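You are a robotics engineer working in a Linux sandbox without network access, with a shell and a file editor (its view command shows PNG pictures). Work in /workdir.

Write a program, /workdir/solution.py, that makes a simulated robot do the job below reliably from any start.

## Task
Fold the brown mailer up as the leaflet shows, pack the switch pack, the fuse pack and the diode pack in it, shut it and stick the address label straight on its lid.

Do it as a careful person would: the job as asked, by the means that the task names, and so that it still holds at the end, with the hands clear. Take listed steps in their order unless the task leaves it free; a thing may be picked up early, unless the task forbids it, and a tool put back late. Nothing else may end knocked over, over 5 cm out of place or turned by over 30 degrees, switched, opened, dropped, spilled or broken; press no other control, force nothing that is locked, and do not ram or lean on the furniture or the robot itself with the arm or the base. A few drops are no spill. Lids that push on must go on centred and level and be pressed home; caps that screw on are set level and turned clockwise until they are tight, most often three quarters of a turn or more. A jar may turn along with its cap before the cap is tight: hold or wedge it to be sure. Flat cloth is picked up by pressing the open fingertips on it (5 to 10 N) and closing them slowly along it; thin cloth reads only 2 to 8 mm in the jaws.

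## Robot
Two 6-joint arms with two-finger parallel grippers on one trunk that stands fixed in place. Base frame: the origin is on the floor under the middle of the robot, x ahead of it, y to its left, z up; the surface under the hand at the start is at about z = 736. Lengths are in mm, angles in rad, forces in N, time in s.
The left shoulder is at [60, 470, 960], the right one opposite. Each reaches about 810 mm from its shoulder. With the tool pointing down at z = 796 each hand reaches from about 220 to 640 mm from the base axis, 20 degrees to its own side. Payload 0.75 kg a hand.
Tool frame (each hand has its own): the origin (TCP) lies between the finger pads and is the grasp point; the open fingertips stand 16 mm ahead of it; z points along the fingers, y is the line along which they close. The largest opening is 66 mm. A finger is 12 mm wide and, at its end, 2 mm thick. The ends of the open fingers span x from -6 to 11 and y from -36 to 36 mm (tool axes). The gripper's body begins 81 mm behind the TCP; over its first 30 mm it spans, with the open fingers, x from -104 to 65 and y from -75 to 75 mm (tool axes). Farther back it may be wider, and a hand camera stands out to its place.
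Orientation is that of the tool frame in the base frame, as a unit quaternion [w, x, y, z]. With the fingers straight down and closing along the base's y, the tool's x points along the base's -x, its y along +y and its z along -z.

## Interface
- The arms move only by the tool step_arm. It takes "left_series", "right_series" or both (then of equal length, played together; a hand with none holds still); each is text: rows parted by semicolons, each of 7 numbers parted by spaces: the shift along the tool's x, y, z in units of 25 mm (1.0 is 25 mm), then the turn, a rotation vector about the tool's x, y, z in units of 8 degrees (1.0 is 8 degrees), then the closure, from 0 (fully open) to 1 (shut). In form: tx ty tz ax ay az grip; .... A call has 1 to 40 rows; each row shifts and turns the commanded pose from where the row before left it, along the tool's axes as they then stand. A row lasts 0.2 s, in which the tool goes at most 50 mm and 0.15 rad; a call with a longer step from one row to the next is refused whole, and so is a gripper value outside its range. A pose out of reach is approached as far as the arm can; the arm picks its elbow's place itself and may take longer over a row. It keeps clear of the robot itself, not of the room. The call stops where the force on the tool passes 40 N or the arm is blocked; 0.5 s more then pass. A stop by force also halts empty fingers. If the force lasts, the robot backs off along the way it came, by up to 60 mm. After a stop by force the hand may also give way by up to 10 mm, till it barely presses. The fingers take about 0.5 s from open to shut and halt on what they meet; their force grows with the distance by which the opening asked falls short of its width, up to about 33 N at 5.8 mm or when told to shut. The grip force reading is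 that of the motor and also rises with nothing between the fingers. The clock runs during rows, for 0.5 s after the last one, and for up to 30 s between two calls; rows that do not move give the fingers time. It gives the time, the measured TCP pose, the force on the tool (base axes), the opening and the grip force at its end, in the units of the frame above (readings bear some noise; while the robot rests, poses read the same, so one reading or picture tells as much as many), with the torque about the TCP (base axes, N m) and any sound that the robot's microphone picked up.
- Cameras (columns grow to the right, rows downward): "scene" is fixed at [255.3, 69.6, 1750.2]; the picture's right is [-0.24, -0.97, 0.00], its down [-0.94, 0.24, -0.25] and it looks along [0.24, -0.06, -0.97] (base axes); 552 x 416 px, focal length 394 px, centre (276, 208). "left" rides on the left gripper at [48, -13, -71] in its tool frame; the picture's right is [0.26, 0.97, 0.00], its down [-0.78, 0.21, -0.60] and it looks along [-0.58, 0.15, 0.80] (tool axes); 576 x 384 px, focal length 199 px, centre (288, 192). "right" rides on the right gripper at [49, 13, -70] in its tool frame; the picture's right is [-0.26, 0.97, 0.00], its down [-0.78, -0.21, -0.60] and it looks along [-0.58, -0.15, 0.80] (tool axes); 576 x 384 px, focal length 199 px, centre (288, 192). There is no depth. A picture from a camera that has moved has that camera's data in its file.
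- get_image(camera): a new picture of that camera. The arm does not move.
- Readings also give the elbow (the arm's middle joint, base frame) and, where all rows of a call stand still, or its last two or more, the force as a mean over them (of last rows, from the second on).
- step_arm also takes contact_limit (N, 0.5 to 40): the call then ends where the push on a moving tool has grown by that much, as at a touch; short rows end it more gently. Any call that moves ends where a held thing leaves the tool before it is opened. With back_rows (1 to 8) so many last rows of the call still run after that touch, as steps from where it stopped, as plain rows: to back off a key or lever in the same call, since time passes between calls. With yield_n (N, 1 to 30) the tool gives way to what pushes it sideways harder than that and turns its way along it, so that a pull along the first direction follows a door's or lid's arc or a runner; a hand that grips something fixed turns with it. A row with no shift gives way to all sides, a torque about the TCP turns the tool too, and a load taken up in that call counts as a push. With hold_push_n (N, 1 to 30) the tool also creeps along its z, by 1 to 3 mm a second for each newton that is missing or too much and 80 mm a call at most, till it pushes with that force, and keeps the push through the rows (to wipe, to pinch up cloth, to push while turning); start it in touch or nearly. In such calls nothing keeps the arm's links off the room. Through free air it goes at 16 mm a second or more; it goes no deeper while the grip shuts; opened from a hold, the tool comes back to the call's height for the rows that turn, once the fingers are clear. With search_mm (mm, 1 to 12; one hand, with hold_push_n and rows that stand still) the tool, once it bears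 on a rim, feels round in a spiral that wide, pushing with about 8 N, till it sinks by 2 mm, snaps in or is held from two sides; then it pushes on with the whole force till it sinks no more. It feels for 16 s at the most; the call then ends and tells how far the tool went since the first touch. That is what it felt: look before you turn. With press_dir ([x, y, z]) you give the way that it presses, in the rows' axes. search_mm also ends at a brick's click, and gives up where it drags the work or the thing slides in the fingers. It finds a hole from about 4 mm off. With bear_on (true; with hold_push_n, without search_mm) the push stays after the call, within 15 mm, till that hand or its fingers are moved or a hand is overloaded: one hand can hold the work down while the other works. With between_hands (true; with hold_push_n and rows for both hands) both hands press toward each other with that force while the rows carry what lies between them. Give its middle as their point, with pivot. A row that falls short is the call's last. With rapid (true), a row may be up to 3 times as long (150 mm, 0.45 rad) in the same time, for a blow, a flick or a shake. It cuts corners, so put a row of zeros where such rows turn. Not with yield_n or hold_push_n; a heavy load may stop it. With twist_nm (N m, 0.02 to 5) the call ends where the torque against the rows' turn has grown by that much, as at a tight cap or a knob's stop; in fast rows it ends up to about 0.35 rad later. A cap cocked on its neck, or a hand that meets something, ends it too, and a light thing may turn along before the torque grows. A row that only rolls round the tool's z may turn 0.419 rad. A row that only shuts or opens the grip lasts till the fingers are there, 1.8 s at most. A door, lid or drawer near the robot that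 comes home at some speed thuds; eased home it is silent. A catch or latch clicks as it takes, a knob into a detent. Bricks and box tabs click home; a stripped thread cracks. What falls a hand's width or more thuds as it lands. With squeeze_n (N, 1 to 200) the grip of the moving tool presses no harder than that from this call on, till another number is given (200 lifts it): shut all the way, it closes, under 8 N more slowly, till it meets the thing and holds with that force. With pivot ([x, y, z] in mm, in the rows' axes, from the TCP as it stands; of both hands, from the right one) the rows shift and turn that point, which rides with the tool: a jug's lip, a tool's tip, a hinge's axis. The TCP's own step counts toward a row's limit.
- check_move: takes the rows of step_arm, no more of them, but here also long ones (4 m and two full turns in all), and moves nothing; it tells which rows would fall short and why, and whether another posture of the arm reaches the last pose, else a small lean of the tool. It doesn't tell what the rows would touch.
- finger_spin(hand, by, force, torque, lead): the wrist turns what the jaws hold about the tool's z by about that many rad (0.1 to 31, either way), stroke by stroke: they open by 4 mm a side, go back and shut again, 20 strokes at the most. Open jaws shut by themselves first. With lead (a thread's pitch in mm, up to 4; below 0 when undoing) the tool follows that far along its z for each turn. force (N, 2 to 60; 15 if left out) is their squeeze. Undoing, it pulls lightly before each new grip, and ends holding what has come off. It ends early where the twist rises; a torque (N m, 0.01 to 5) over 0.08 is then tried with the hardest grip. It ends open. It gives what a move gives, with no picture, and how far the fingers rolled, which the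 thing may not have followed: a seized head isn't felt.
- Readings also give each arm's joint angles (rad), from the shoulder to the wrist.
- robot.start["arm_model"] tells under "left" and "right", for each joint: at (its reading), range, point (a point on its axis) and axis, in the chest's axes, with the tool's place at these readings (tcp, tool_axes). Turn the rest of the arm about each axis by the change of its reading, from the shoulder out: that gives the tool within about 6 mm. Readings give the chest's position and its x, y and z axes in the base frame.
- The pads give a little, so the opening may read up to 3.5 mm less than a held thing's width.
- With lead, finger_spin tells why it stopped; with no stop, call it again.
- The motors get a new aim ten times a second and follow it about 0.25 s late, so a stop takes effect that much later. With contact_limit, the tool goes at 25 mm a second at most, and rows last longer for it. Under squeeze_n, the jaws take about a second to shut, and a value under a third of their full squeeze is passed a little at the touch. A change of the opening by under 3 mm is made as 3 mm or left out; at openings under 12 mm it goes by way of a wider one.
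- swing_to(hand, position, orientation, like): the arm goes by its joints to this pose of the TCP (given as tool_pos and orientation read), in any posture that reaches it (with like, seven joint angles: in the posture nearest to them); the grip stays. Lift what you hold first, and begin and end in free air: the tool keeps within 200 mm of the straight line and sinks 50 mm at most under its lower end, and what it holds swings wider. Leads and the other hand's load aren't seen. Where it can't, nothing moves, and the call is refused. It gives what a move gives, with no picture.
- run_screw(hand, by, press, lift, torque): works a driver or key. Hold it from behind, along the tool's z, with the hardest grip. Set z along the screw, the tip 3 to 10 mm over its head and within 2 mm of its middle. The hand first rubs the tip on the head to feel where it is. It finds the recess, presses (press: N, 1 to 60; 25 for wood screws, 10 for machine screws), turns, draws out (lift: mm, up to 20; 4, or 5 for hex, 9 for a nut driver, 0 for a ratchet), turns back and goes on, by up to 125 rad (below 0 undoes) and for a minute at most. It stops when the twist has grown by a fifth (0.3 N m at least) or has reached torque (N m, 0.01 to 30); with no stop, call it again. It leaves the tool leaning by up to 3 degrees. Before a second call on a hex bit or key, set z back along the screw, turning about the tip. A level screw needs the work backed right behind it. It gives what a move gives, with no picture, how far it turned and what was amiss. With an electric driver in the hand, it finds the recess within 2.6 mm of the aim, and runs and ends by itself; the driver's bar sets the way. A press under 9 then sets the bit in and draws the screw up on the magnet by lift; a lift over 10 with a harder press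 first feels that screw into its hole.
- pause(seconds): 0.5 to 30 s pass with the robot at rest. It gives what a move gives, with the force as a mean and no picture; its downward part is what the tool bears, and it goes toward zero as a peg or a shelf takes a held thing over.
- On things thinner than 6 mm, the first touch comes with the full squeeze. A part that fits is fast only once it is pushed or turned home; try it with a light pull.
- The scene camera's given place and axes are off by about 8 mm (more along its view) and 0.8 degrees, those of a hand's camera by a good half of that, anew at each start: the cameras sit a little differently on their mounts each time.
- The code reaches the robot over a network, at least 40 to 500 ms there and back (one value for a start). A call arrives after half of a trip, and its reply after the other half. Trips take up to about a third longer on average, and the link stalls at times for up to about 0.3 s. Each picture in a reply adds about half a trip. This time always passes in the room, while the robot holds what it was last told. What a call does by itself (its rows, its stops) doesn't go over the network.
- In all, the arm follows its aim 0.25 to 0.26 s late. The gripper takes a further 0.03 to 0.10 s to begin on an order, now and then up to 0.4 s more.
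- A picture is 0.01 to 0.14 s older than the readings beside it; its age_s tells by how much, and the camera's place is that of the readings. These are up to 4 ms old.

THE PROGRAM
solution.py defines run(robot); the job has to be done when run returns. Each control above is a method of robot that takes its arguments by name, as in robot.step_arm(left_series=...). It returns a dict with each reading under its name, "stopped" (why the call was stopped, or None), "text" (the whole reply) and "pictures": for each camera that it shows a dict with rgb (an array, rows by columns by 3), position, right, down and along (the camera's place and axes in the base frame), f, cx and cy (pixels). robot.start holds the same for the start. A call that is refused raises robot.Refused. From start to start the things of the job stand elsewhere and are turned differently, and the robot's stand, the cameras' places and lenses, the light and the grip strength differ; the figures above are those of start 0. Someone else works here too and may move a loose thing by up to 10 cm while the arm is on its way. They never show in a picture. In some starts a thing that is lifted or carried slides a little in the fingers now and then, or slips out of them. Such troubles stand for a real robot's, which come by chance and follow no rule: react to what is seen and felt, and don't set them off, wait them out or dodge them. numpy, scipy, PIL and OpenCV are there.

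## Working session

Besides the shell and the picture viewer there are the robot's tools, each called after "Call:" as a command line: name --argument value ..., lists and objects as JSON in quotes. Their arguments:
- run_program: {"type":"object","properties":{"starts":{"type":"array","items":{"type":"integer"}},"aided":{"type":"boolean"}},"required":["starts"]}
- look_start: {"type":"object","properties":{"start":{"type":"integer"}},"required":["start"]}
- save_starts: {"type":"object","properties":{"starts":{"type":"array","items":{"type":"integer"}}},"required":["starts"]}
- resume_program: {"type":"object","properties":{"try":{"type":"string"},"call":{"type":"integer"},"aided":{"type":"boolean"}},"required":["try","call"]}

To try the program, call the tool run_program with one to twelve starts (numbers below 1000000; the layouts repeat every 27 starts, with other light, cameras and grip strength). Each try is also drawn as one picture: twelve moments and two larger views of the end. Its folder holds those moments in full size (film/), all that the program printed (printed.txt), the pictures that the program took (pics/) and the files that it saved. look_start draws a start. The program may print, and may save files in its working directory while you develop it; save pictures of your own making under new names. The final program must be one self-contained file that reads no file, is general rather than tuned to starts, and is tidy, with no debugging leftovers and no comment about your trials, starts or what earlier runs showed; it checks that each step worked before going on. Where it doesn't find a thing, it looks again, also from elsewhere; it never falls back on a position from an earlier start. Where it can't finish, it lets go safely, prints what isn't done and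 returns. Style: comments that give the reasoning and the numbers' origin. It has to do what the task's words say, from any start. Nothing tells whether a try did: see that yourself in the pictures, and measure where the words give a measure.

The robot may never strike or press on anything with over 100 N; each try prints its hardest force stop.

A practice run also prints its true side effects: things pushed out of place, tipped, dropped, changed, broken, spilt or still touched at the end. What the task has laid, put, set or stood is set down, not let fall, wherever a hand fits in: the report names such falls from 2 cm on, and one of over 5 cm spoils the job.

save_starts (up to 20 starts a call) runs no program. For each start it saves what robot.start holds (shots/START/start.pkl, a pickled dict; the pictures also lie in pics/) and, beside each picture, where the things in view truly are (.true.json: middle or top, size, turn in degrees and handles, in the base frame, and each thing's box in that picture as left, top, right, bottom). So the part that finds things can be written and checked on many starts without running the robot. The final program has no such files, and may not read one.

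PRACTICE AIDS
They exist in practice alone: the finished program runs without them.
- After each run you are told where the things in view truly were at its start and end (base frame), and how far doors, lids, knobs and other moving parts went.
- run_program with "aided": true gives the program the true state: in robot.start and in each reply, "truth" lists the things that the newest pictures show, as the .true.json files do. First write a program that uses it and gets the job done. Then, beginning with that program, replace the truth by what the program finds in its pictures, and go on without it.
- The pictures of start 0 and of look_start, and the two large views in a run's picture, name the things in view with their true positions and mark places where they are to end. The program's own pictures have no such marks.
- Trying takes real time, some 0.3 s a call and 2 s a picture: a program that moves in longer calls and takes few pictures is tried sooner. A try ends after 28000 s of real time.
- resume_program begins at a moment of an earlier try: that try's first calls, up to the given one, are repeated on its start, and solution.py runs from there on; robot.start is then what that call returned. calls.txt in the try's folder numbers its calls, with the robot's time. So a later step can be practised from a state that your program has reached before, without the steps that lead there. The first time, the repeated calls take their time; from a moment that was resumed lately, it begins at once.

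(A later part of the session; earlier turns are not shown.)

View /workdir/v/s.png

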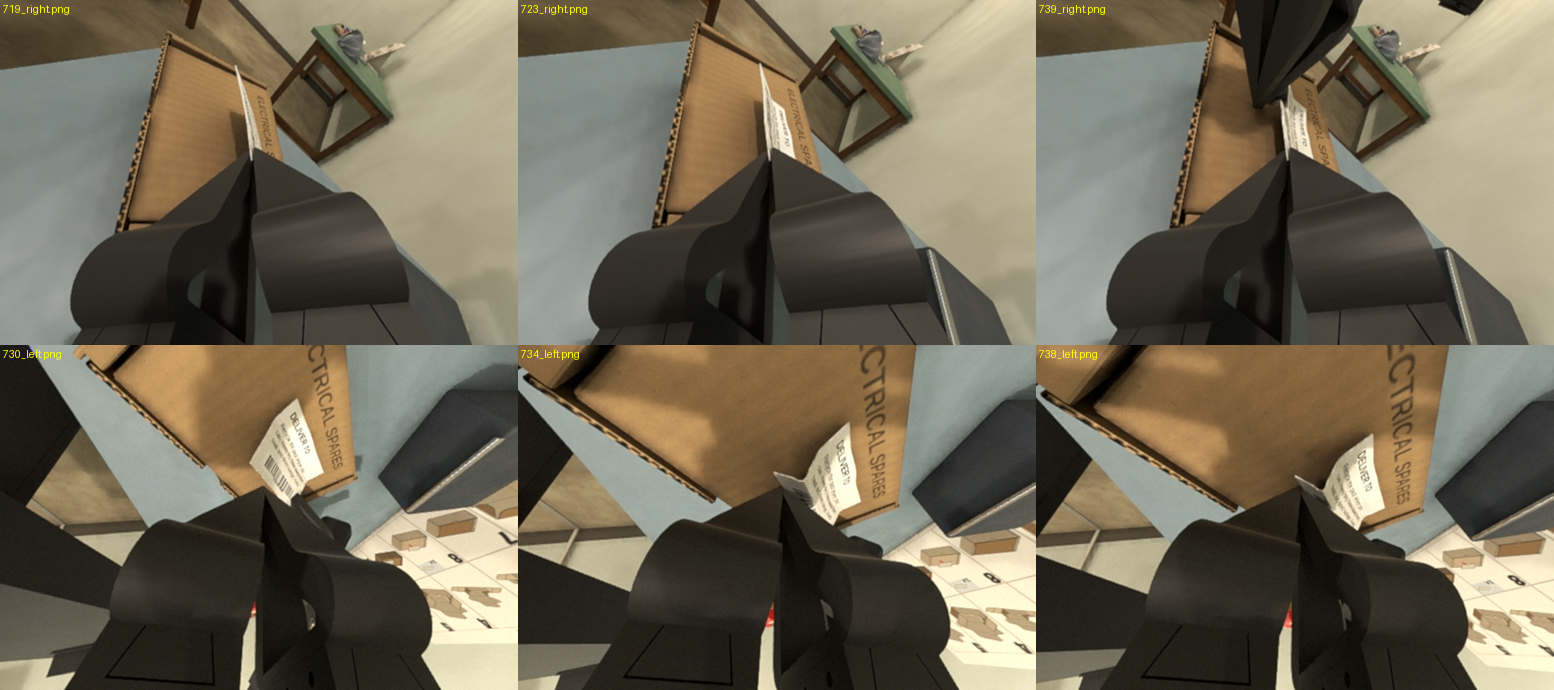

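```bash
cd /workdir && wc -l src/*.py && cat src/75_packing.py
```

```text
    24 src/00_head.py
    99 src/10_geometry.py
   181 src/20_mailer.py
    98 src/30_kinematics.py
   247 src/35_arms.py
   180 src/40_vision.py
   117 src/45_shape.py
   195 src/50_room.py
   353 src/55_strokes.py
   221 src/58_planning.py
   226 src/60_bench.py
   191 src/65_handling.py
   161 src/70_folding.py
   142 src/75_packing.py
   200 src/80_fetching.py
   144 src/90_job.py
  2779 total
# ---------------------------------------------------------------------------
# The packs and the label
# ---------------------------------------------------------------------------
# A grip is the tool's pose in the frame of a thing, which lies in the middle
# of its top.  Grips take the place of the axes in a stroke's ways.

TRAY = Mailer().bent({name: 90 for name in NAMES if 'wall' in name or 'ear' in name})
NOWHERE = Mailer(shift(1e4 * X))  # for strokes that are not told in the mailer's frame
# The packs go in side by side, in this order, and close together, as the lid's wings need the room at both ends.
# For each: the x at which it enters, the x at which it ends, and how far above the floor it is let go.
# No finger fits between two packs, so the tips stay just above the neighbour's top.
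PACK_PLACES = {'switch pack': (-32, -32, 3), 'fuse pack': (14, 2, 8), 'diode pack': (41, 37, 8)}
# Where the leaflet has the label, on the outside of the lid.
LABEL_PLACE = turn(X, 180, (0, 82, 0)) @ shift(18 * X)
LABEL_SLOPE = 13  # of the hand that takes the label; any flatter, and it would meet the table


def grips(spots, azimuths, elevations, rolls):
    ways = all_ways(spots, azimuths, elevations, rolls)
    return ways._replace(axes=placed(ways.axes, TIP, ways.spot), finger=np.where(ways.axes[:, 2, 1] > 0, -1, 1))


def pack_grips():
    """Across the pack, leaning along it: in the box the hand has to lean away from the lid."""
    return grips([(x, 0, -7) for x in (-14, -7, 0, 7, 14)], (0, 180), (67, 71, 75, 79, 83), [0])


def any_grips():
    """Across the pack, leaning far along it or a little to its side."""
    ways = grips([(0, 0, -10)], range(0, 360, 90), (55, 65, 75, 85), range(0, 360, 90))
    return some(ways, abs(ways.axes[:, 1, 1]) > 0.95)


def label_grips():
    """On the edge that overhangs the feeder."""
    ways = grips([(x, -14, 0) for x in (-26, 0, 26)], np.arange(-150, -29, 15), [LABEL_SLOPE], (90, 270))
    return some(ways, abs(ways.spot[:, 0] + 34 * ways.axes[:, 0, 2]) < 13)


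def height_of(name):
    return PACK_HEIGHT if name in PACKS else LABEL_HEIGHT


def width_of(name):
    return PACKS[name][1] if name in PACKS else 0.0


def taking(name, ways):
    """Pick a thing up.  This is told in a frame on the table under it.  The label is drawn off its feeder forward."""
    width, pose = width_of(name), shift(height_of(name) * Z)
    away = 10 * Z if name in PACKS else 14 * Z - 12 * Y

    def keys_for(shape, ways):
        around = Key(pose @ ways.axes, width + 22, shape, speed=30)
        held = around._replace(gap=max(width - 8, 0), wait=1.4)
        clear = held._replace(tool=shift(away) @ held.tool, wait=0.0)
        return [backed_off(around, 55, 5), backed_off(around, 18, 0), around, held, clear, backed_off(clear, 0, 40)]

    return Stroke(NOWHERE, ways._replace(cost=np.zeros(len(ways.cost))), keys_for, picking=True)


def pack_place(name):
    return lying(PACK_PLACES[name][1], 4, CARD + PACK_HEIGHT, 90)


def either_way(ways):
    """Each grip twice: follow is by how much the thing is turned where it ends."""
    turns = np.repeat([0, 180], len(ways.cost))
    return some(ways, np.tile(np.arange(len(ways.cost)), 2))._replace(follow=turns, cost=np.zeros(len(turns)))


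def stow_pack(name, ways, toll):
    """Lower a pack into the box and move it to its place, which pushes its neighbour along."""
    width, (entry, end, hover) = width_of(name), PACK_PLACES[name]
    walls = [f'{side} {part}' for side in SIDES for part in ('wall top', 'inner wall')]

    def keys_for(shape, ways):
        def key(x):
            # The fingers widen upward, so near a wall the hand has to lean away from it.
            lean = turn(Y, -1.5 * np.sign(x) * max(abs(x) + width / 2 - 50, 0))
            pose = shift([x, 4, CARD + PACK_HEIGHT + hover]) @ lean @ turn(Z, 90 + ways.follow)
            return Key(pose @ ways.axes, width - 8, shape, walls, 20)

        entered, down = key(entry), key(end)
        free = down._replace(gap=width + 6, wait=0.8)
        return [backed_off(entered, 45, 45 - hover), backed_off(entered, 0, 22 - hover), entered, down, free,
                backed_off(free, 0, 20)._replace(speed=40), backed_off(free, 45, 45)._replace(gap=OPEN)]

    return Task([Stroke(TRAY, either_way(ways), keys_for, toll=toll)])


def stick_label(shape, ways, toll):
    """Lay the label on the lid, far edge first, so steeply that the lower finger clears the box.  The other
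    hand presses it on, well away from the fingers that hold it.  Then these let go and slide out."""
    def keys_for(shape, ways):
        held = ways.axes @ turn(X, LABEL_SLOPE * ways.finger, TIP)
        # Held aslant, the label bends partly along the fingertips' edge, which turns it by up to 3 degrees.
        place = shape.frame['lid'] @ LABEL_PLACE @ turn(Z, ways.follow - 3.3 * held[:, 0, 2])
        tip = apply(held, TIP) * LEVEL
        length = LABEL[1] / 2 - tip[:, 1:2]
        # The far edge is kept level: a label that lands on a corner twists as it is flattened.
        tilt = np.degrees(np.arcsin(sind(27) / np.maximum(held[:, 1, 2], 0.65)))
        # The hand swings down about that edge.  It gives some slack, as a pull would turn the label in the fingers.
        tips = [tip + (length * (1 - cosd(slope)) + slack) * Y + length * sind(slope) * Z
                for slope, slack in zip(np.linspace(tilt[:, None] + 3, np.degrees(6 / length), 4), (0, 1, 2, 2.5))]
        arc = [Key(place @ placed(turn(X, -tilt) @ held, TIP, point), 0, shape, NAMES, 12) for point in tips]
        free = arc[-1]._replace(tool=arc[-1].tool @ shift(-7 * np.outer(ways.finger, Y)), gap=14.0, wait=0.4)
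        out = free._replace(tool=shift(-30 * unit(free.tool[:, :3, 2] * LEVEL)) @ free.tool, wait=0.0)
        return [backed_off(arc[0], 0, 32), backed_off(arc[0], 0, 12), *arc, free, out, backed_off(out, 50, 20)]

    ways, place = either_way(ways), shape.frame['lid'] @ LABEL_PLACE
    # Upside down the label is as straight, but it is better if it reads like the print on the lid.
    ways = ways._replace(spot=apply(place @ turn(Z, ways.follow) @ ways.axes, TIP), cost=ways.follow / 60)
    spots = apply(place, [(x, y, 0) for x in (-22, 0, 22) for y in (-14, 14)])
    return Task([Stroke(shape, ways, keys_for, toll=toll), pressing(shape, spots, push=-8 * Z)], no_nearer_than(27))


def press_label(shape, pose):
    """Dab the label down all over; rubbing would drag the box along."""
    spots = apply(pose, [(x, y, 0) for x in (0, 14, 28, -14, -28) for y in (0, 16, -16)])

    def keys_for(shape, ways):
        dabs = [Key(touching(ways.axes, 1, 0, spot, -Z), 0, shape, speed=25, push=-7 * Z, wait=0.4) for spot in spots]
        hops = [key for dab in dabs for key in (backed_off(dab, 0, 8), dab, backed_off(dab, 0, 8))]
        return [backed_off(dabs[0], 20, 25), *hops, backed_off(dabs[0], 60, 10)._replace(gap=OPEN)]

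    return Task([Stroke(shape, all_ways(spots[:1], ALL_ROUND[::2], (54, 68, 80), UPPER_ROLLS), keys_for)])


def delivery(shape, name, ways, toll):
    return stow_pack(name, ways, toll) if name in PACKS else stick_label(shape, ways, toll)


def only(chosen):
    """A toll that leaves a stroke to one arm."""
    return lambda arm, ways, stations: 0 if arm is chosen else np.inf


def blocking(shape, stations, balls):
    """By station and set of balls: inf where the mailer is in their way, else 0."""
    balls = moved_balls(inverse(stations)[:, None], balls.reshape(-1, 4)).reshape(len(stations), *balls.shape)
    return np.where((shape.distance(balls[..., :3]) - balls[..., 3]).min(-1) > 20, 0, np.inf)
```

```bash
cd /workdir && cat src/80_fetching.py src/90_job.py
```

```text
# ---------------------------------------------------------------------------
# Fetching and packing
# ---------------------------------------------------------------------------

PACK_SQUEEZE = 12  # the packs are light cartons
# The arms can work together only with the mailer near this point; the flat blank reaches 270 mm from its bottom's middle.
WORK_CENTRE, WORK_RADIUS = (380, -130), 320


class Packer(Handler):
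    def anchor(self, name):
        return self.things[name] @ shift(-height_of(name) * Z)

    def errand(self, shape, name):
        """The delivery of a thing that has yet to be picked up.  That has its own cost, and needs room."""
        def toll(arm, ways, stations):
            stroke = taking(name, ways)
            return (way_costs(self.room, arm, stroke, anchor[None]) / 2
                    + blocking(shape, stations, swept_balls(arm, stroke, slice(None), anchor)))

        anchor = self.anchor(name)
        return delivery(shape, name, taking(name, pack_grips() if name in PACKS else label_grips()).ways, toll)

    def want(self, name):
        self.wanted = name
        self.room.put_packs(self.things, name)

    def fetch(self, name):
        """Slide the mailer to where it can take the thing, then pick that up with the grip that suits."""
        self.want(name)
        task = self.errand(self.shape, name)
        suitable, anyhow = taking(name, task.strokes[0].ways), taking(name, any_grips())
        if self.within_reach(name, suitable):
            arm, stroke, way, _ = self.arrange(task)[0]
            self.pick_up(name, Part(arm, taking(name, some(stroke.ways, [way])), 0, self.anchor(name)))
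            return
        for move, *how in ((self.carry_over, anyhow, suitable, 60, 360),
                           (self.draw_out, pressing(NOWHERE, [PACK_HEIGHT * Z], push=-9 * Z), anyhow, 50, 0)):
            if name in PACKS and (parts := self.new_place(name, *how)):
                needed = np.vstack([swept_balls(*part) for part in parts])[None]
                self.arrange(stow_pack(name, pack_grips(), lambda arm, ways, stations: blocking(self.shape, stations, needed)))
                return move(name, *parts)
        raise Setback(f'the {name} is out of reach')

    def within_reach(self, name, stroke):
        return any(np.isfinite(way_costs(self.room, arm, stroke, self.anchor(name)[None])).any() for arm in self.rig.arms)

    def pick_up(self, name, part):
        """The thing is looked at again from close by."""
        arm, rig, first = part.arm, self.rig, self.keys(part)[0]
        self.deploy({arm: (arm.solve(first.tool), first.gap)})
        if name in PACKS:
            score, pose = spot_closely(rig.view(arm), name, ON_TABLE, part.anchor @ shift(PACK_HEIGHT * Z))
            if score < SURE:
                del self.things[name]
                raise Setback(f'the {name} is not where it was')
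            part, rig.squeeze = part._replace(anchor=pose @ shift(-PACK_HEIGHT * Z)), PACK_SQUEEZE
        keys = self.keys(part)
        self.reach_in(part)
        rig.move(self.path(part, keys[2:3]))
        arm.load = Load(name, some(part.stroke.ways, [part.way]), width_of(name), part.anchor)
        rig.move(self.path(part, keys[3:4]))
        if arm.reading('gripper_width') > arm.load.width + 4:
            self.let_go(arm)
            rig.move(Path(arm).wait(0.8, gap=keys[2].gap))
            raise Setback(f'the {name} is askew in the hand')
        rig.move(self.path(part, keys[4:]))
        del self.things[name]

    def new_place(self, name, stroke, then, spread, turning, nuisance=lambda spots: 0):
        """Find a place to which the stroke can bring a pack, turning it by up to that much, and
        at which the next stroke can take it.  Gives the parts for both places, or nothing."""
        old, room = self.anchor(name), self.room
        spots = old @ lying(*self.random.normal(0, spread, (2, 3000)), 0, self.random.uniform(0, turning, 3000))
        balls = moved_balls(spots, np.array([[0, 0, 0, 50.0]]))
        if not turning:  # the pack is slid, so nothing may lie between
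            balls = np.hstack([balls, (balls + np.r_[old[:3, 3], 10]) / 2])
        spots = spots[(room.clearance(balls) > 0) & (room.from_edge[room.cells(balls[:, 0])] > 45)]
        costs = np.array([way_costs(room, arm, stroke, old[None]) + way_costs(room, arm, stroke, spots)
                          + (least_costs(room, arm, then, spots) + Stations.apart(spots, old) / 100 + nuisance(spots))[:, None]
                          for arm in self.rig.arms])
        if costs.min(initial=np.inf) == np.inf:
            return []
        arm, chosen, way = np.unravel_index(costs.argmin(), costs.shape)
        return [Part(self.rig.arms[arm], stroke, way, anchor) for anchor in (old, spots[chosen])]

    def make_room(self):
        """Move the packs out of the space in which the blank is turned and folded, where that gains much."""
        def remoteness(poses):
            return norm(poses[..., :2, 3] - WORK_CENTRE)

        def nuisance(spots, least):
            worth = (remoteness(spots) > least) & (spots[:, 1, 3] > WORK_CENTRE[1]) & (self.mailer.distance(spots[:, :3, 3]) > 60)
            return np.where(worth, np.maximum(WORK_RADIUS + 60 - remoteness(spots), 0) / 12, np.inf)

        self.put_back()
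        for name in PACKS.keys() - self.things.keys():
            self.find(name)
        for distance, name in sorted((remoteness(self.things[name]), name) for name in PACKS.keys() & self.things.keys()):
            self.want(name)
            if distance < WORK_RADIUS and (parts := self.new_place(name, taking(name, any_grips()), taking(name, pack_grips()),
                                                                   130, 360, partial(nuisance, least=distance + 55))):
                self.carry_over(name, *parts)
        self.want(None)
        self.park()
        self.look()
        self.cleared = True

    def put_back(self):
        """Return what a hand holds to where it came from."""
        for arm in self.rig.arms:
            if arm.load:
                self.set_down(Part(arm, taking(arm.load.name, arm.load.grip), 0, arm.load.origin))

    def carry_over(self, name, start, end):
        self.pick_up(name, start)
        self.set_down(end)

    def draw_out(self, name, start, end):
        """Slide a pack that no grip reaches by a fingertip on its top."""
        arm = start.arm
        self.deploy({arm: (arm.solve(self.keys(start)[0].tool), 0)})
        self.take_hold(start)
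        self.rig.move(self.path(end, [self.keys(end)[2]._replace(speed=30)]))
        self.things[name] = end.anchor @ shift(PACK_HEIGHT * Z)
        self.lift_off(arm)
        self.park()
        self.look()

    def set_down(self, part):
        """The reverse of picking up."""
        arm, keys = part.arm, self.keys(part)[::-1]
        self.travel({arm: (arm.solve(keys[0].tool), arm.gap)})
        self.rig.move(self.path(part, keys[:4]).wait(0.6))
        self.things[arm.load.name] = part.anchor @ shift(height_of(arm.load.name) * Z)
        self.let_go(arm)
        self.rig.move(self.path(part, keys[4:]))

    def deliver(self, name):
        """Bring a pack or the label to its place, from wherever it has got to."""
        for _ in range(3):  # a pack may first have to be drawn out and turned
            if name in self.things:
                self.fetch(name)
        for arm in self.rig.arms:
            if arm.load and name in PACKS:
                self.perform(self.engage(stow_pack(name, arm.load.grip, only(arm))))
                self.let_go(arm)
            elif arm.load:
                self.apply_label(arm)
        pose = self.find(name)
        if name == 'label' and name not in self.things:
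            self.perform(self.engage(press_label(self.shape, inverse(self.mailer.pose) @ pose)))
        if name not in self.things:
            self.delivered.add(name)

    def views_of(self, targets):
        """Ever more pictures: from where the cameras are, then from above each target."""
        yield from map(self.rig.view, self.rig.arms)
        self.park()
        yield self.rig.view()
        for target, arm in itertools.product(targets, self.rig.arms):
            for posture in self.viewpoints(arm, target, (200, 320), 60, (60, 88))[:1]:
                self.deploy({arm: (posture, OPEN)})
                yield self.rig.view(arm)

    def find(self, name):
        """Look for a thing at its place in or on the mailer, and else wherever it may lie about."""
        place = self.mailer.pose @ pack_place(name) if name in PACKS else self.mailer.frame['lid'] @ LABEL_PLACE
        around = [place[:3, 3] + offset for offset in (0, 160 * Y, 160 * X, -160 * Y, -160 * X)]
        for view in self.views_of(around):
            score, pose = spot_closely(view, name, ON_CARD, place)
            if score > SURE:
                return pose
            score, pose = spot_loose(view, name, self.rig.table_z)
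            if score > SURE:
                self.things[name] = pose
                return pose
        raise Setback(f'the {name} is not in sight')

    def apply_label(self, arm):
        """The label may have shifted in the fingers, so the scene camera checks it while it hovers over the lid."""
        rig, grip = self.rig, arm.load.grip
        worker, presser = self.arrange(stick_label(self.shape, grip, only(arm)))
        if not self.approach([worker]):
            raise Setback('the mailer has moved')
        meant = arm.tool() @ turn(X, -LABEL_SLOPE * grip.finger[0], TIP) @ inverse(grip.axes[0])
        view = rig.view()
        score, found = spot_closely(view, 'label', ON_CARD, meant)
        if score < SURE:
            self.let_go(arm)
            raise Setback('the label is not in the hand')
        worker.stroke.ways.axes[worker.way] = inverse(fit_label(view, found)) @ meant @ grip.axes[0]
        self.take_hold(worker)
        keys = self.keys(worker)
        rig.move(self.path(worker, keys[3:-3]))
        self.travel({presser.arm: (presser.arm.solve(self.keys(presser)[0].tool), 0)})
        self.take_hold(presser)
        self.let_go(arm)
        rig.move(self.path(worker, keys[-3:]))
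        self.lift_off(presser.arm)
# ---------------------------------------------------------------------------
# The job
# ---------------------------------------------------------------------------

# task(shape) is what the hands do, outcome the angles at which the hinges usually come to rest after it,
# done(shape) the test of success, and action how the step is carried out, unless it is a plain stroke.
Step = namedtuple('Step', 'name task outcome done action', defaults=[None])
TRIES = 6


def past(limits):
    """The test whether any of these hinges is bent by more than its limit."""
    return lambda shape: any(shape.angles[name] > limit for name, limit in limits.items())


def tray_steps(latched):
    ears = {name: 30 for name in NAMES if name.endswith('ear')}
    yield Step('tip the blank up', tip_up, {'bottom': 38, 'back wall': 38, 'front wall': 8}, lambda shape: shape.slope('front wall') > 22)
    yield Step('fold the front wall', fold_front_wall, {'bottom': 0, 'front wall': 80}, past({'front wall': 65, **ears}))
    yield Step('lay the blank down', lay_down, {'bottom': 0}, lambda shape: shape.angles['bottom'] < 10)
    yield Step('fold the back wall', fold_back_wall, {'back wall': 80, 'lid': 0}, past({'back wall': 68, **ears}))
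    for side in SIDES:
        outer, top, inner = side_panels(side)
        back, front = (f'{side} {end} ear' for end in ENDS)
        yield Step(f'fold the {back}', partial(fold_back_ear, side=side), {back: 85}, past({back: 68, outer: 22}))
        yield Step(f'crease the {top}', partial(crease_top, side=side), {outer: 0, top: 80}, lambda shape, name=inner: shape.slope(name) > 62)
        yield Step(f'fold the {front}', partial(fold_front_ear, side=side), {front: 88}, past({front: 68, outer: 22}))
        if side == 'right':
            yield Step(f'set the {side} side up', partial(roll_side, side=side), side_angles(side, 38, 84, 0), past({outer: 22}))
        rolled = dict.fromkeys(held_by(side), 90)
        yield Step(f'roll the {side} side in', partial(roll_side, side=side), rolled, partial(Mailer.locked, side=side))
        yield Step(f'press the {side} side home', partial(press_side, side=side), rolled, lambda shape, side=side: side in latched)


def lid_steps():
    for side in SIDES:
        wing = f'{side} wing'
        yield Step(f'fold the {wing}', partial(fold_wing, side=side), {wing: 93}, past({wing: 85, 'lid': 60}))
    yield Step('open the lid again', reopen_lid, {'lid': 10}, lambda shape: not 38 < shape.angles['lid'] <= 68)
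    yield Step('crease the tuck flap', crease_tuck, {'tuck': 45}, past({'tuck': 38, 'lid': 68}))
    yield Step('shut the lid', shut_lid, {'lid': 90, 'tuck': 90}, past({'lid': 68}))
    yield Step('press the lid home', press_lid, {'lid': 90, 'tuck': 90}, lambda shape: shape.shut)


class Job(Packer):
    def __init__(self, robot):
        super().__init__(robot)
        self.tries = Counter()
        self.attempted = {}  # the outcome of a stroke that was begun and has not been seen to work

    def steps_left(self):
        steps = [Step('make room', None, {}, lambda shape: self.cleared, self.make_room), *tray_steps(self.latched),
                 *(self.carrying(f'pack the {name}', name) for name in PACK_PLACES),
                 *lid_steps(), self.carrying('stick the label on', 'label')]
        laden = any(arm.load for arm in self.rig.arms)
        return [step for step in steps if not step.done(self.mailer or Mailer()) and (step.action or not laden)]

    def carrying(self, title, name):
        return Step(title, partial(self.errand, name=name), {}, lambda shape: name in self.delivered, partial(self.deliver, name))

    def fold(self, step, following):
        def later(shape):
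            for other in following:
                yield other.task(shape)
                shape = shape.bent(other.outcome)

        task = step.task(self.shape)
        for stroke in task.strokes:  # what has failed twice is tried in other ways
            stroke.ways.cost[:] += max(self.tries[step.name] - 2, 0) * self.random.uniform(-1, 1, len(stroke.ways.cost))
        # Neither the tipped blank nor the shut box is easy to move, so the step after these is provided for at once.
        parts = self.engage(task, later(self.shape.bent(step.outcome)), together=step.task in (tip_up, shut_lid))
        clicks, angles, self.attempted = self.rig.clicks, self.mailer.angles, step.outcome
        self.perform(parts, task.lift)
        self.mailer = self.mailer.bent(angles)  # a wall that was held upright sinks back
        if self.inspect(step.outcome) < 0:
            raise Setback('the mailer does not look as expected')
        for side in SIDES:
            # A tab that is home already makes no click, however often it is pressed.
            home = self.rig.clicks > clicks or self.tries[f'press the {side} side home'] > 1
            if home and f'{side} inner wall' in step.outcome and self.mailer.slope(f'{side} inner wall') > 235:
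                self.latched.add(side)
                self.mailer = self.mailer.bent(step.outcome)
        if not step.done(self.mailer):
            raise Setback('it has not worked')
        self.attempted = {}

    def work(self):
        upset = False
        while steps := self.steps_left():
            step = steps[0]
            try:
                if upset:
                    self.recover(self.attempted)
                    self.attempted, upset = {}, False
                    continue
                self.count(step.name)
                if step.action:
                    step.action()
                else:
                    self.fold(step, steps[1:])
            except Setback as trouble:
                print(f'While trying to {step.name}: {trouble}.')
                if upset:
                    self.count('recover')
                upset = True

    def count(self, name):
        self.tries[name] += 1
        if self.tries[name] > TRIES:
            raise GiveUp(f'{TRIES} tries to {name} have failed')

    def set_up(self):
        """At the start the hands hang high above the table, so they can go straight to their parking places."""
        self.rig.move(*[Path(arm).through(joint_line(arm.q, PARKED[arm.name])) for arm in self.rig.arms])
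        while True:
            self.count('calibrate')
            try:
                return self.calibrate()
            except Setback as trouble:
                print(f'While calibrating: {trouble}.')
                if self.room:
                    self.get_clear()

    def finish(self):
        """Put back what is still in a hand, get clear and tell what is left undone."""
        try:
            self.put_back()
            if self.room:
                self.get_clear()
        except (Setback, GiveUp) as trouble:
            print(f'While finishing: {trouble}.')
        left = [step.name for step in self.steps_left()]
        print('Not done: ' + ', '.join(left) + '.' if left else 'The mailer is packed, shut and labelled.')


def run(robot):
    job = Job(robot)
    try:
        job.set_up()
        job.work()
    except (Setback, GiveUp, robot.Refused) as trouble:
        print(f'Giving up: {trouble}.')
    finally:
        job.finish()
```

```bash
cd /workdir && cat src/65_handling.py src/60_bench.py
```

```text
# ---------------------------------------------------------------------------
# Handling the mailer
# ---------------------------------------------------------------------------

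# Card grips the table about as hard as it is pressed on it, and a fingertip grips card a little better.
DRAGGING_FORCE = 13.0
NEAR = 14  # sliding is too rough to bring the mailer any nearer to a station


class Handler(Bench):
    def keys(self, part):
        """A part's keys in the room, for the mailer as it is known now."""
        pose = self.mailer.pose if part.anchor is None else part.anchor
        return [key._replace(tool=pose @ key.tool, push=rotate(pose, key.push))
                for key in part.stroke.single(part.way, self.shape)]

    def path(self, part, keys):
        path = Path(part.arm)
        for key in keys:
            path.line(key.tool, key.speed, fingertip(part.stroke.ways.finger[part.way], key.gap), key.gap, key.push)
            path.wait(key.wait)
        return path

    def approach(self, parts):
        """Bring the hands to their first keys.  Tells whether the mailer is still where it was."""
        firsts = {part.arm: self.keys(part)[0] for part in parts}
        self.deploy({arm: (arm.solve(key.tool), key.gap) for arm, key in firsts.items()})
        before = self.mailer.pose
        self.look(*firsts)
        return Stations.apart(before, self.mailer.pose) < 12

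    def engage(self, task, later=(), together=0):
        """Make ready for a task.  Gives the arms' parts."""
        for later in itertools.tee(later):
            parts = self.arrange(task, later, together)
            if self.approach(parts):
                return parts
        raise Setback('the mailer keeps moving')

    def arrange(self, task, later=(), together=0):
        """Slide the mailer, if need be, to where the task and later ones can be done."""
        room, arms = self.room, self.rig.arms
        goal, shunned, room.nudging = None, [], False
        for attempt in range(20):
            here = self.mailer.pose
            cost, parts = cast_task(room, arms, task, here)
            later, soon, tasks = itertools.tee(later, 3)
            if goal is None and cost < 7 and all(cast_task(room, arms, other, here)[0] < 7
                                                 for other in itertools.islice(soon, together)):
                return parts
            stations = Stations(room, arms, self.mailer, shunned)
            arrived = goal is not None and Stations.apart(here, stations.poses[goal]) < NEAR
            if parts and (arrived or len(shunned) > 1 or attempt > 15):
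                return parts
            if goal is None or arrived or stations.effort[goal] == np.inf:
                goal = stations.best_for(itertools.chain([task], tasks), self.random, 0 if parts else NEAR + 4)
            if parts and (goal is None or Stations.apart(here, stations.poses[goal]) < NEAR):
                return parts
            if goal is None and room.nudging:
                raise Setback('there is no place on the table where the arms can do this')
            if goal is None:
                room.nudging = True
            elif not self.slide(stations.track(goal)):
                goal, shunned = None, shunned + [stations.track(goal)[:3][-1]]
        raise Setback('the mailer does not get to where it can be worked on')

    def reach_in(self, *parts):
        """The first two keys of a stroke are free of the card, so the aim can be corrected there."""
        for k, within in enumerate((4.0, 2.0)):
            self.rig.move(*[self.path(part, [self.keys(part)[k]]).wait() for part in parts])
            self.rig.settle(*[part.arm for part in parts], within=within)

    def take_hold(self, *parts):
        """Go as far as the third key.  The arms are stiff: if a push is to have the force meant,
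        it has to be reckoned from the height at which the tip truly came to rest."""
        self.reach_in(*parts)
        self.rig.move(*[self.path(part, [self.keys(part)[2]]) for part in parts])
        pushing = [part.arm for part in parts if part.arm.push.any()]
        for arm in pushing:
            arm.trim[:3] = 0
        self.rig.move(*[Path(arm).by(Z * (apply(arm.tool(), TIP) - apply(arm.tool(arm.q), TIP))) for arm in pushing])

    def lift_off(self, *arms, gap=None):
        """Take the load off where the hands are, open them if a gap is given, and draw them back."""
        self.rig.move(*[Path(arm).through([arm.joints()], push=NO_PUSH).wait(gap=gap).wait(0.6 if gap else 0).by(8 * Z, 40)
                        .line(shift(25 * Z) @ arm.tool() @ shift(-20 * Z)) for arm in arms])

    def let_go(self, arm):
        """Note that a hand has opened from its load."""
        arm.load, self.rig.squeeze = None, FULL_SQUEEZE

    def slide(self, track):
        """Slide the mailer along the track as far as one hold allows.  Tells whether there was a hold."""
        carry, parts, track = self.hold_for(track)
        if parts and self.approach(parts):
            carry(parts, np.concatenate([[self.mailer.pose], track[1:]]))
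            self.look(*[part.arm for part in parts])
        return bool(parts)

    def hold_for(self, track):
        """The hold with which the mailer gets farthest: how it is used, its parts and its stretch of the track."""
        arms, shape = self.rig.arms, self.shape
        holds = [(self.tow, Task([stroke]), [arm], track) for stroke in handles(shape) for arm in arms[::-1]]
        spots, spread, middle = drag_spots(shape)
        if len(spots):
            both = Task([pressing(shape, spots, push=-DRAGGING_FORCE * Z)] * 2, no_nearer_than(spread))
            # One fingertip can shift the mailer but not turn it.
            one = Task([pressing(shape, [middle], push=-DRAGGING_FORCE * Z)])
            straight = np.r_[True, np.cumprod(abs(wrap(yaw_of(track[1:]) - yaw_of(track[1]))) < 5) > 0]
            holds += [(self.drag, both, arms, track)]
            holds += [(self.drag, one, [arm], pose_of(track[0, :3, :3], track[straight, :3, 3])) for arm in arms]
        holds = [hold for hold in holds if not any(arm.load for arm in hold[2])]
        costs = [[holding_costs(self.room, *part, poses) for part in zip(users, task.strokes)] for _, task, users, poses in holds]
        for limit, least in ((5, min(len(track), 4)), (20, 2)):
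            for count, ((carry, task, users, poses), cost) in itertools.product(range(len(track), least - 1, -1), zip(holds, costs)):
                if count <= len(poses) and Stations.apart(poses[0], poses[count - 1]) > 12:
                    cost, parts = pair_up(users, task, [c[count - 1] for c in cost], poses[:count][::-3])
                    if cost < limit:
                        return carry, parts, poses[:count]
        return None, None, track

    def drag(self, parts, track):
        """Drag the blank by the friction of fingertips, looking after every few steps whether it still follows."""
        self.take_hold(*parts)
        holds = {arm: inverse(track[0]) @ arm.tool(arm.q) for arm, *_ in parts}
        poses = Stations.in_steps(track, 10)
        for first in range(0, len(poses) - 1, 6):
            leg, paths = poses[first:first + 7], [Path(arm) for arm in holds]
            for path, hold in zip(paths, holds.values()):
                for q, ahead in zip(path.arm.solve(leg[1:] @ hold), unit(np.diff(apply(leg @ hold, TIP), axis=0))):
                    path.through([q], push=DRAGGING_FORCE * (0.5 * ahead - Z))
            self.rig.move(*paths)
            self.mailer = self.mailer.at(leg[-1])
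            self.look(*holds)
            if max(norm(apply(self.mailer.pose @ hold, TIP) - apply(arm.tool(), TIP)) for arm, hold in holds.items()) > 14:
                break
        self.lift_off(*holds)

    def tow(self, parts, track):
        """Take the mailer along by a flap.  That is lifted a little, so that the arm's sag does not press it on the table."""
        (part,), rig = parts, self.rig
        arm, keys = part.arm, self.keys(part)
        self.reach_in(part)
        tools = Stations.in_steps(track, 14) @ inverse(track[0]) @ keys[2].tool
        rig.move(self.path(part, keys[2:3]).by(4 * Z, 20).through(arm.solve(shift(4 * Z) @ tools)).by(-4 * Z, 20))
        self.mailer = self.mailer.at(track[-1])
        rig.move(self.path(part, self.keys(part)[3:]))

    def get_clear(self):
        """From wherever a setback has left the hands: let go of the card and park."""
        for attempt in range(4):
            try:
                for arm in self.rig.arms:
                    tip = apply(arm.tool(), TIP)
                    if attempt or self.mailer.distance(tip) < arm.gap / 2 + 25 or tip[2] < self.rig.table_z + 40:
                        # Fingers that lie on the table have no room to open.
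                        self.lift_off(arm, gap=None if arm.load or tip[2] < self.rig.table_z + 20 else max(arm.gap, 20))
                return self.park()
            except Setback as trouble:
                print(f'While getting clear: {trouble}.')
        raise GiveUp('the hands cannot get clear')

    def recover(self, outcome):
        """Get clear and look afresh, first from above and then from close by."""
        self.get_clear()
        if self.look() < 0:
            # The box looks much the same from behind, but no mishap turns it that far.
            _, found = search(self.rig.view(), self.mailer, 250, yaw_of(self.mailer.pose) + np.arange(-88, 89, 4))
            self.look(guesses=[self.mailer, found])
        self.inspect(outcome, thorough=True)

    def perform(self, parts, lift=0):
        """Make the first part's stroke while the other hand, if it has a part, holds the mailer."""
        worker, *holders = parts
        self.take_hold(*holders)
        holds = [self.keys(holder)[2] for holder in holders]
        for hold in holds:
            self.mailer = self.mailer.bent(hold.shape.angles)
            self.look(worker.arm)
        if lift:
            self.rig.move(*[Path(holder.arm).wait(push=NO_PUSH).by(lift * Z, 40) for holder in holders])
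        try:
            self.take_hold(worker)
        finally:
            if lift:  # let go while it is tipped, the mailer would fall on its back
                self.rig.move(*[Path(holder.arm).by(-lift * Z, 30).wait(0.4, push=hold.push) for holder, hold in zip(holders, holds)])
        keys = self.keys(worker)
        found = worker.arm.tool(worker.arm.q) @ inverse(keys[2].tool)
        self.rig.move(self.path(worker, [key._replace(tool=found @ key.tool) for key in keys[3:]]))
        for holder in holders:
            self.lift_off(holder.arm, gap=holder.stroke.keys[0].gap)
# ---------------------------------------------------------------------------
# The bench: knowing where things are, and getting about among them
# ---------------------------------------------------------------------------

# How large the errors in Arm.set_errors are expected to be, from the robot's description.
ERROR_SIZES = np.repeat([0.03, 0.03, 0.008, 4.0, 0.005, 3.0], 3)
# An arm's joint readings, its camera's pose in the blank's frame, and the weights of that pose's errors.
Sighting = namedtuple('Sighting', 'arm reading camera weight')


class Bench:
    def __init__(self, robot):
        self.rig = Rig(robot)
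        self.random = np.random.default_rng(0)
        self.mailer = self.room = None
        self.things = {}  # the poses of the label and the packs, as long as they lie about
        self.wanted = None  # the one of them that is being fetched
        self.cleared = False  # whether the packs have been moved out of the blank's way
        self.delivered = set()
        self.latched = set()  # the sides whose tabs have clicked home

    @property
    def shape(self):
        """The mailer in its own frame.  Slight bends spring back, so what seems to lie almost flat does lie flat."""
        angles = self.mailer.angles
        return Mailer(angles={raised: angles[raised] for name in NAMES if abs(angles[name]) > 9 for raised in carried_by(name)})

    # Getting about

    def clearance(self, arm, joints, gap, other_balls):
        """By posture, the arm's gaps to the mailer, the table, the other things, the other arm and the trunk."""
        balls = arm.balls(joints, gap)
        return np.stack([(self.mailer.distance(balls[..., :3]) - balls[..., 3]).min(-1),
                         (balls[..., 2] - balls[..., 3]).min(-1) - self.rig.table_z, self.room.clearance(balls),
                         balls_apart(balls, other_balls), 3 * trunk_gap(arm.shoulder, arm.tool(joints))], -1)

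    def route(self, arm, goal, gap, other_balls, wanted=30.0):
        """A path to the goal that keeps clear of everything, or None.  The fingers move in the middle of it.
        Detours lift the arm at the shoulder near either end and, failing that, stray at random."""
        lift = -np.eye(6)[1]
        detours = [[]] + [[arm.q + a * lift, goal + b * lift] for a, b in
                          sorted(itertools.product((0.0, 0.12, 0.3, 0.55), repeat=2), key=sum)[1:]]
        stray = self.random.normal(size=(120, 3, 6)) * [0.2, 0.1, 0.25, 0.2, 0.2, 0.2]
        detours += [[arm.q + a + 0.15 * lift, (arm.q + goal) / 2 + b + 0.5 * lift, goal + c + 0.15 * lift]
                    for a, b, c in stray]
        best = (np.inf, None)
        for detour in detours:
            stops = [arm.q, *(np.clip(q, JOINT_LOW, JOINT_HIGH) for q in detour), goal]
            joints = np.concatenate([[arm.q]] + [joint_line(a, b) for a, b in zip(stops, stops[1:])])
            gaps = np.interp(np.linspace(0, 1, len(joints)), (0.2, 0.6), (arm.gap, gap))
            fine, fine_gaps = np.split(ndimage.zoom(np.c_[joints, gaps], (3, 1), order=1, mode='nearest'), [6], 1)
            clear = self.clearance(arm, fine, fine_gaps[:, 0], other_balls)
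            # Near its ends the route cannot be much clearer than they are.
            way = np.r_[0, np.cumsum(norm(np.diff(arm.tool(fine)[:, :3, 3], axis=0)))][:, None]
            needed = np.minimum(wanted, np.minimum(clear[0] + 0.15 * way, clear[-1] + 0.15 * (way[-1] - way)))
            lack = (needed - clear).max()
            if lack < best[0] and np.all(clear > (clear[[0, -1]] - 2).min(0, initial=8)):
                best = (lack, Path(arm, [Row(q, g, NO_PUSH) for q, g in zip(joints[1:], gaps[1:])]))
                if lack < 3:
                    break
        return best[1]

    def travel(self, goals, wanted=30.0):
        """Bring one or both arms to their goals, each given as (joints, opening)."""
        goals = {arm: (q, arm.gap if arm.load else gap) for arm, (q, gap) in goals.items()}
        for order in itertools.permutations(goals):
            standing = {arm: arm.balls(arm.q, arm.gap) for arm in self.rig.arms}
            paths = []
            for arm in order:
                standing[arm] = arm.balls(*goals[arm])
                if balls_apart(*standing.values()) < 0:
                    break
                path = self.route(arm, *goals[arm], standing[self.rig.other(arm)], wanted)
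                if not path:
                    break
                arm.trim = np.zeros(6)  # it belonged to the old posture
                paths.append(path.wait())
            else:
                steps = np.arange(max(len(path.rows) for path in paths))
                swept = [path.arm.balls(np.array([row.q for row in path.rows]).take(steps, 0, mode='clip'), OPEN)
                         for path in paths]
                for together in [paths] if balls_apart(swept[0], swept[-1]).min() > 25 else zip(paths):
                    self.rig.move(*together)
                for path in paths:
                    if len(path.rows) > 4:
                        path.arm.learn()
                return
        raise Setback('there is no clear way for the arms')

    def deploy(self, goals):
        """The same, but an arm without a goal is parked."""
        self.travel({arm: goals.get(arm, arm.parked) for arm in self.rig.arms})

    def park(self, *arms):
        self.travel({arm: arm.parked for arm in arms or self.rig.arms})

    def viewpoints(self, arm, target, distances, clear=40.0, elevations=(40, 88)):
        """Random postures in which the hand's camera has the target in the part
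        of its picture that the fingers leave free."""
        count = 1500
        axes = leaning(*self.random.uniform([0, elevations[0], 0], [360, elevations[1], 360], (count, 3)).T)
        aim = turn(X, self.random.uniform(-25, -5, count)) @ turn(Y, self.random.uniform(-15, 15, count))
        camera = shift(target) @ axes @ shift(np.outer(self.random.uniform(*distances, count), -Z)) @ aim
        joints = arm.solve(camera @ inverse(arm.mount))
        joints = joints[(joint_margin(joints) > 0.1) & (abs(joints[:, 3]) < 1.6)]
        other = self.rig.other(arm)
        return joints[self.clearance(arm, joints, OPEN, other.balls(other.q, other.gap)).min(-1) > clear]

    # Finding things

    def survey(self, view):
        """Find the packs, the label and the obstacles in a scene picture taken with the arms parked."""
        self.things = {name: spot_loose(view, name, self.rig.table_z)[1] for name in LOOKS}
        self.room = Room(view, self.mailer, self.things)

    def calibrate(self):
        """The flat blank is a target of known shape.  Pictures of it from many postures
        give each arm's errors, the table's height and the scene camera's true pose."""
        rig = self.rig
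        scene = rig.view()
        score, self.mailer = search(scene, Mailer(shift([450, -130, rig.table_z])), 300, range(0, 360, 4))
        if score < 0.6:
            raise Setback('the blank is not in sight')
        self.survey(scene)
        sightings = self.sight_blank(rig.left) + self.sight_blank(rig.right)
        scene = rig.view()
        _, now = search(scene, self.mailer, 130, yaw_of(self.mailer.pose) + np.arange(-40, 41, 4))
        if norm(now.corners('lid') - self.mailer.corners('lid')).max() > 20:
            raise Setback('the blank has been moved')
        self.mailer = Mailer(self.fit_arms(sightings))
        rig.table_z = self.mailer.pose[2, 3]
        self.locate_camera(scene, 40)
        rig.scene_pose = scene.pose = self.mailer.pose @ scene.pose
        self.survey(scene)

    def fit_arms(self, sightings):
        """Set the arms' errors so that the sightings agree, but for a few that may be false.  Gives the blank's pose."""
        def misfit(x):
            for arm, errors in zip(self.rig.arms, x[4:].reshape(2, -1)):
                arm.set_errors(errors * ERROR_SIZES)
                arm.q = arm.joints()
            found = np.array([arm.tool(reading + arm.zero) @ arm.mount for arm, reading, _, _ in sightings])
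            off = twist_of(inverse(lying(*x[:4]) @ [s.camera for s in sightings]) @ found)
            return np.r_[np.einsum('nij,nj->ni', [s.weight for s in sightings], off).ravel(), x[4:]]

        first = np.r_[self.mailer.pose[:3, 3], yaw_of(self.mailer.pose), np.zeros(2 * len(ERROR_SIZES))]
        for _ in range(5):
            best = optimize.least_squares(misfit, first, loss='soft_l1', f_scale=2.0).x
            errors = norm(misfit(best)[:6 * len(sightings)].reshape(-1, 6))
            if errors.max() < 8:
                return lying(*best[:4])
            del sightings[errors.argmax()]
        misfit(first)
        raise Setback('the pictures of the blank do not agree')

    def locate_camera(self, view, spread):
        """Give the view its pose in the flat blank's frame."""
        _, seen = search(view, self.mailer, spread, yaw_of(self.mailer.pose) + np.arange(-10, 11, 2))
        view.pose = inverse(seen.pose) @ view.pose
        return fit_camera(view, Mailer())

    def sight_blank(self, arm, count=11):
        """Sightings from postures that lie far apart."""
        postures = np.concatenate([self.viewpoints(arm, apply(self.mailer.pose, [x, y, 0]), (170, 330), 70, (30, 88))
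                                   for x, y in ((0, 0), (0, 140), (-80, 40), (80, 40))])
        chosen = [arm.q]
        for _ in range(count):
            apart = norm((postures[:, None] - chosen) * [3, 3, 3, 1.2, 1.5, 0.6]).min(1)
            chosen.append(postures[apart.argmax()])
        sightings, chosen = [], chosen[1:]
        while chosen:
            self.travel({arm: (chosen.pop(np.argmin(norm(np.array(chosen) - arm.q))), OPEN)}, wanted=60)
            view = self.rig.view(arm)
            information, fitting = self.locate_camera(view, 70)
            if fitting > 70:
                # The encoders' steps alone leave 1.5 mrad and 0.4 mm.
                doubt = np.linalg.inv(information) + np.diag(np.repeat([0.0015, 0.4], 3) ** 2)
                sightings.append(Sighting(arm, arm.joints() - arm.zero, view.pose, np.linalg.cholesky(np.linalg.inv(doubt)).T))
        self.park(arm)
        if len(sightings) < 6:
            raise Setback(f'the {arm.name} camera saw too little of the blank')
        return sightings

    def look(self, *arms, guesses=(), **hinges):
        """Bring the mailer and the loose packs up to date from the scene camera and these
        arms' cameras.  Gives how well the pictures bear the mailer's shape out."""
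        for arm in self.rig.arms:
            arm.foot = arm.usual_foot
        views = [self.rig.view(arm) for arm in (None, *arms)]
        self.mailer, fit = read_mailer(views, guesses or [self.mailer], **hinges)
        # What is left of an arm's errors in this posture shows in how far its camera had to give.
        for arm, view in zip(arms, views[1:]):
            arm.foot = view.pose @ inverse(arm.tool() @ arm.mount) @ arm.foot
        for name in PACKS.keys() & self.things.keys():
            score, pose = spot(views[0], name, ON_TABLE, self.things[name][:3, 3], 140, range(0, 180, 10), 3)
            if score > SURE:
                self.things[name] = pose
        self.room.put_packs(self.things, self.wanted)
        return fit

    def aim_at(self, arm, names):
        """Bring a hand's camera to a place nearby that shows these panels well.  Tells whether there is one."""
        rim = apply(self.mailer.frames[EDGE_PANEL], EDGE_POINT - EDGE_NORMAL)[np.isin(NAMES, sum(map(carried_by, names), []))[EDGE_PANEL] & (EDGE_HINGE < 0)]
        postures = self.viewpoints(arm, rim.mean(0), (190, 340), 60, (35, 70))
        if arm.load or not len(postures):
            return False
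        eyes = (arm.tool(postures) @ arm.mount)[:, :3, 3]
        hidden = np.array([(self.mailer.cast(eye, rim)[1] < -3).mean() for eye in eyes])
        costs = norm(postures - arm.q) + 4 * hidden + norm(eyes - rim.mean(0)) / 200
        self.travel({arm: (postures[costs.argmin()], OPEN)})
        return True

    def inspect(self, outcome, thorough=False):
        """See how far these hinges have got toward the outcome.  A thorough look takes none of the others for granted."""
        square = {name: 90 for side in self.latched for name in held_by(side)}
        mailer = self.mailer = self.mailer.bent(square)
        guesses = [mailer.bent({name: share * angle + (1 - share) * mailer.angles[name] for name, angle in outcome.items()})
                   for share in ((1, 0, 0.5) if outcome else [0])]
        free = [name for name in NAMES if name not in square and not name.endswith('inner wall')]
        worked, others = ([name for name in free if (name in outcome) == wanted] for wanted in (True, False))
        self.mailer, shown = guesses[thorough and bool(outcome)], list(outcome) or NAMES
        middle = self.mailer.corners(shown[0]).mean(0)
        arms = sorted(self.rig.arms, key=lambda arm: -norm(arm.tool()[:3, 3] - middle))
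        arms = [arm for arm in arms if self.aim_at(arm, shown)]
        return self.look(*arms, guesses=guesses, worked=worked, others=others if thorough else creased(mailer, others),
                         doubt=ANY_ANGLE if thorough else 20)
```

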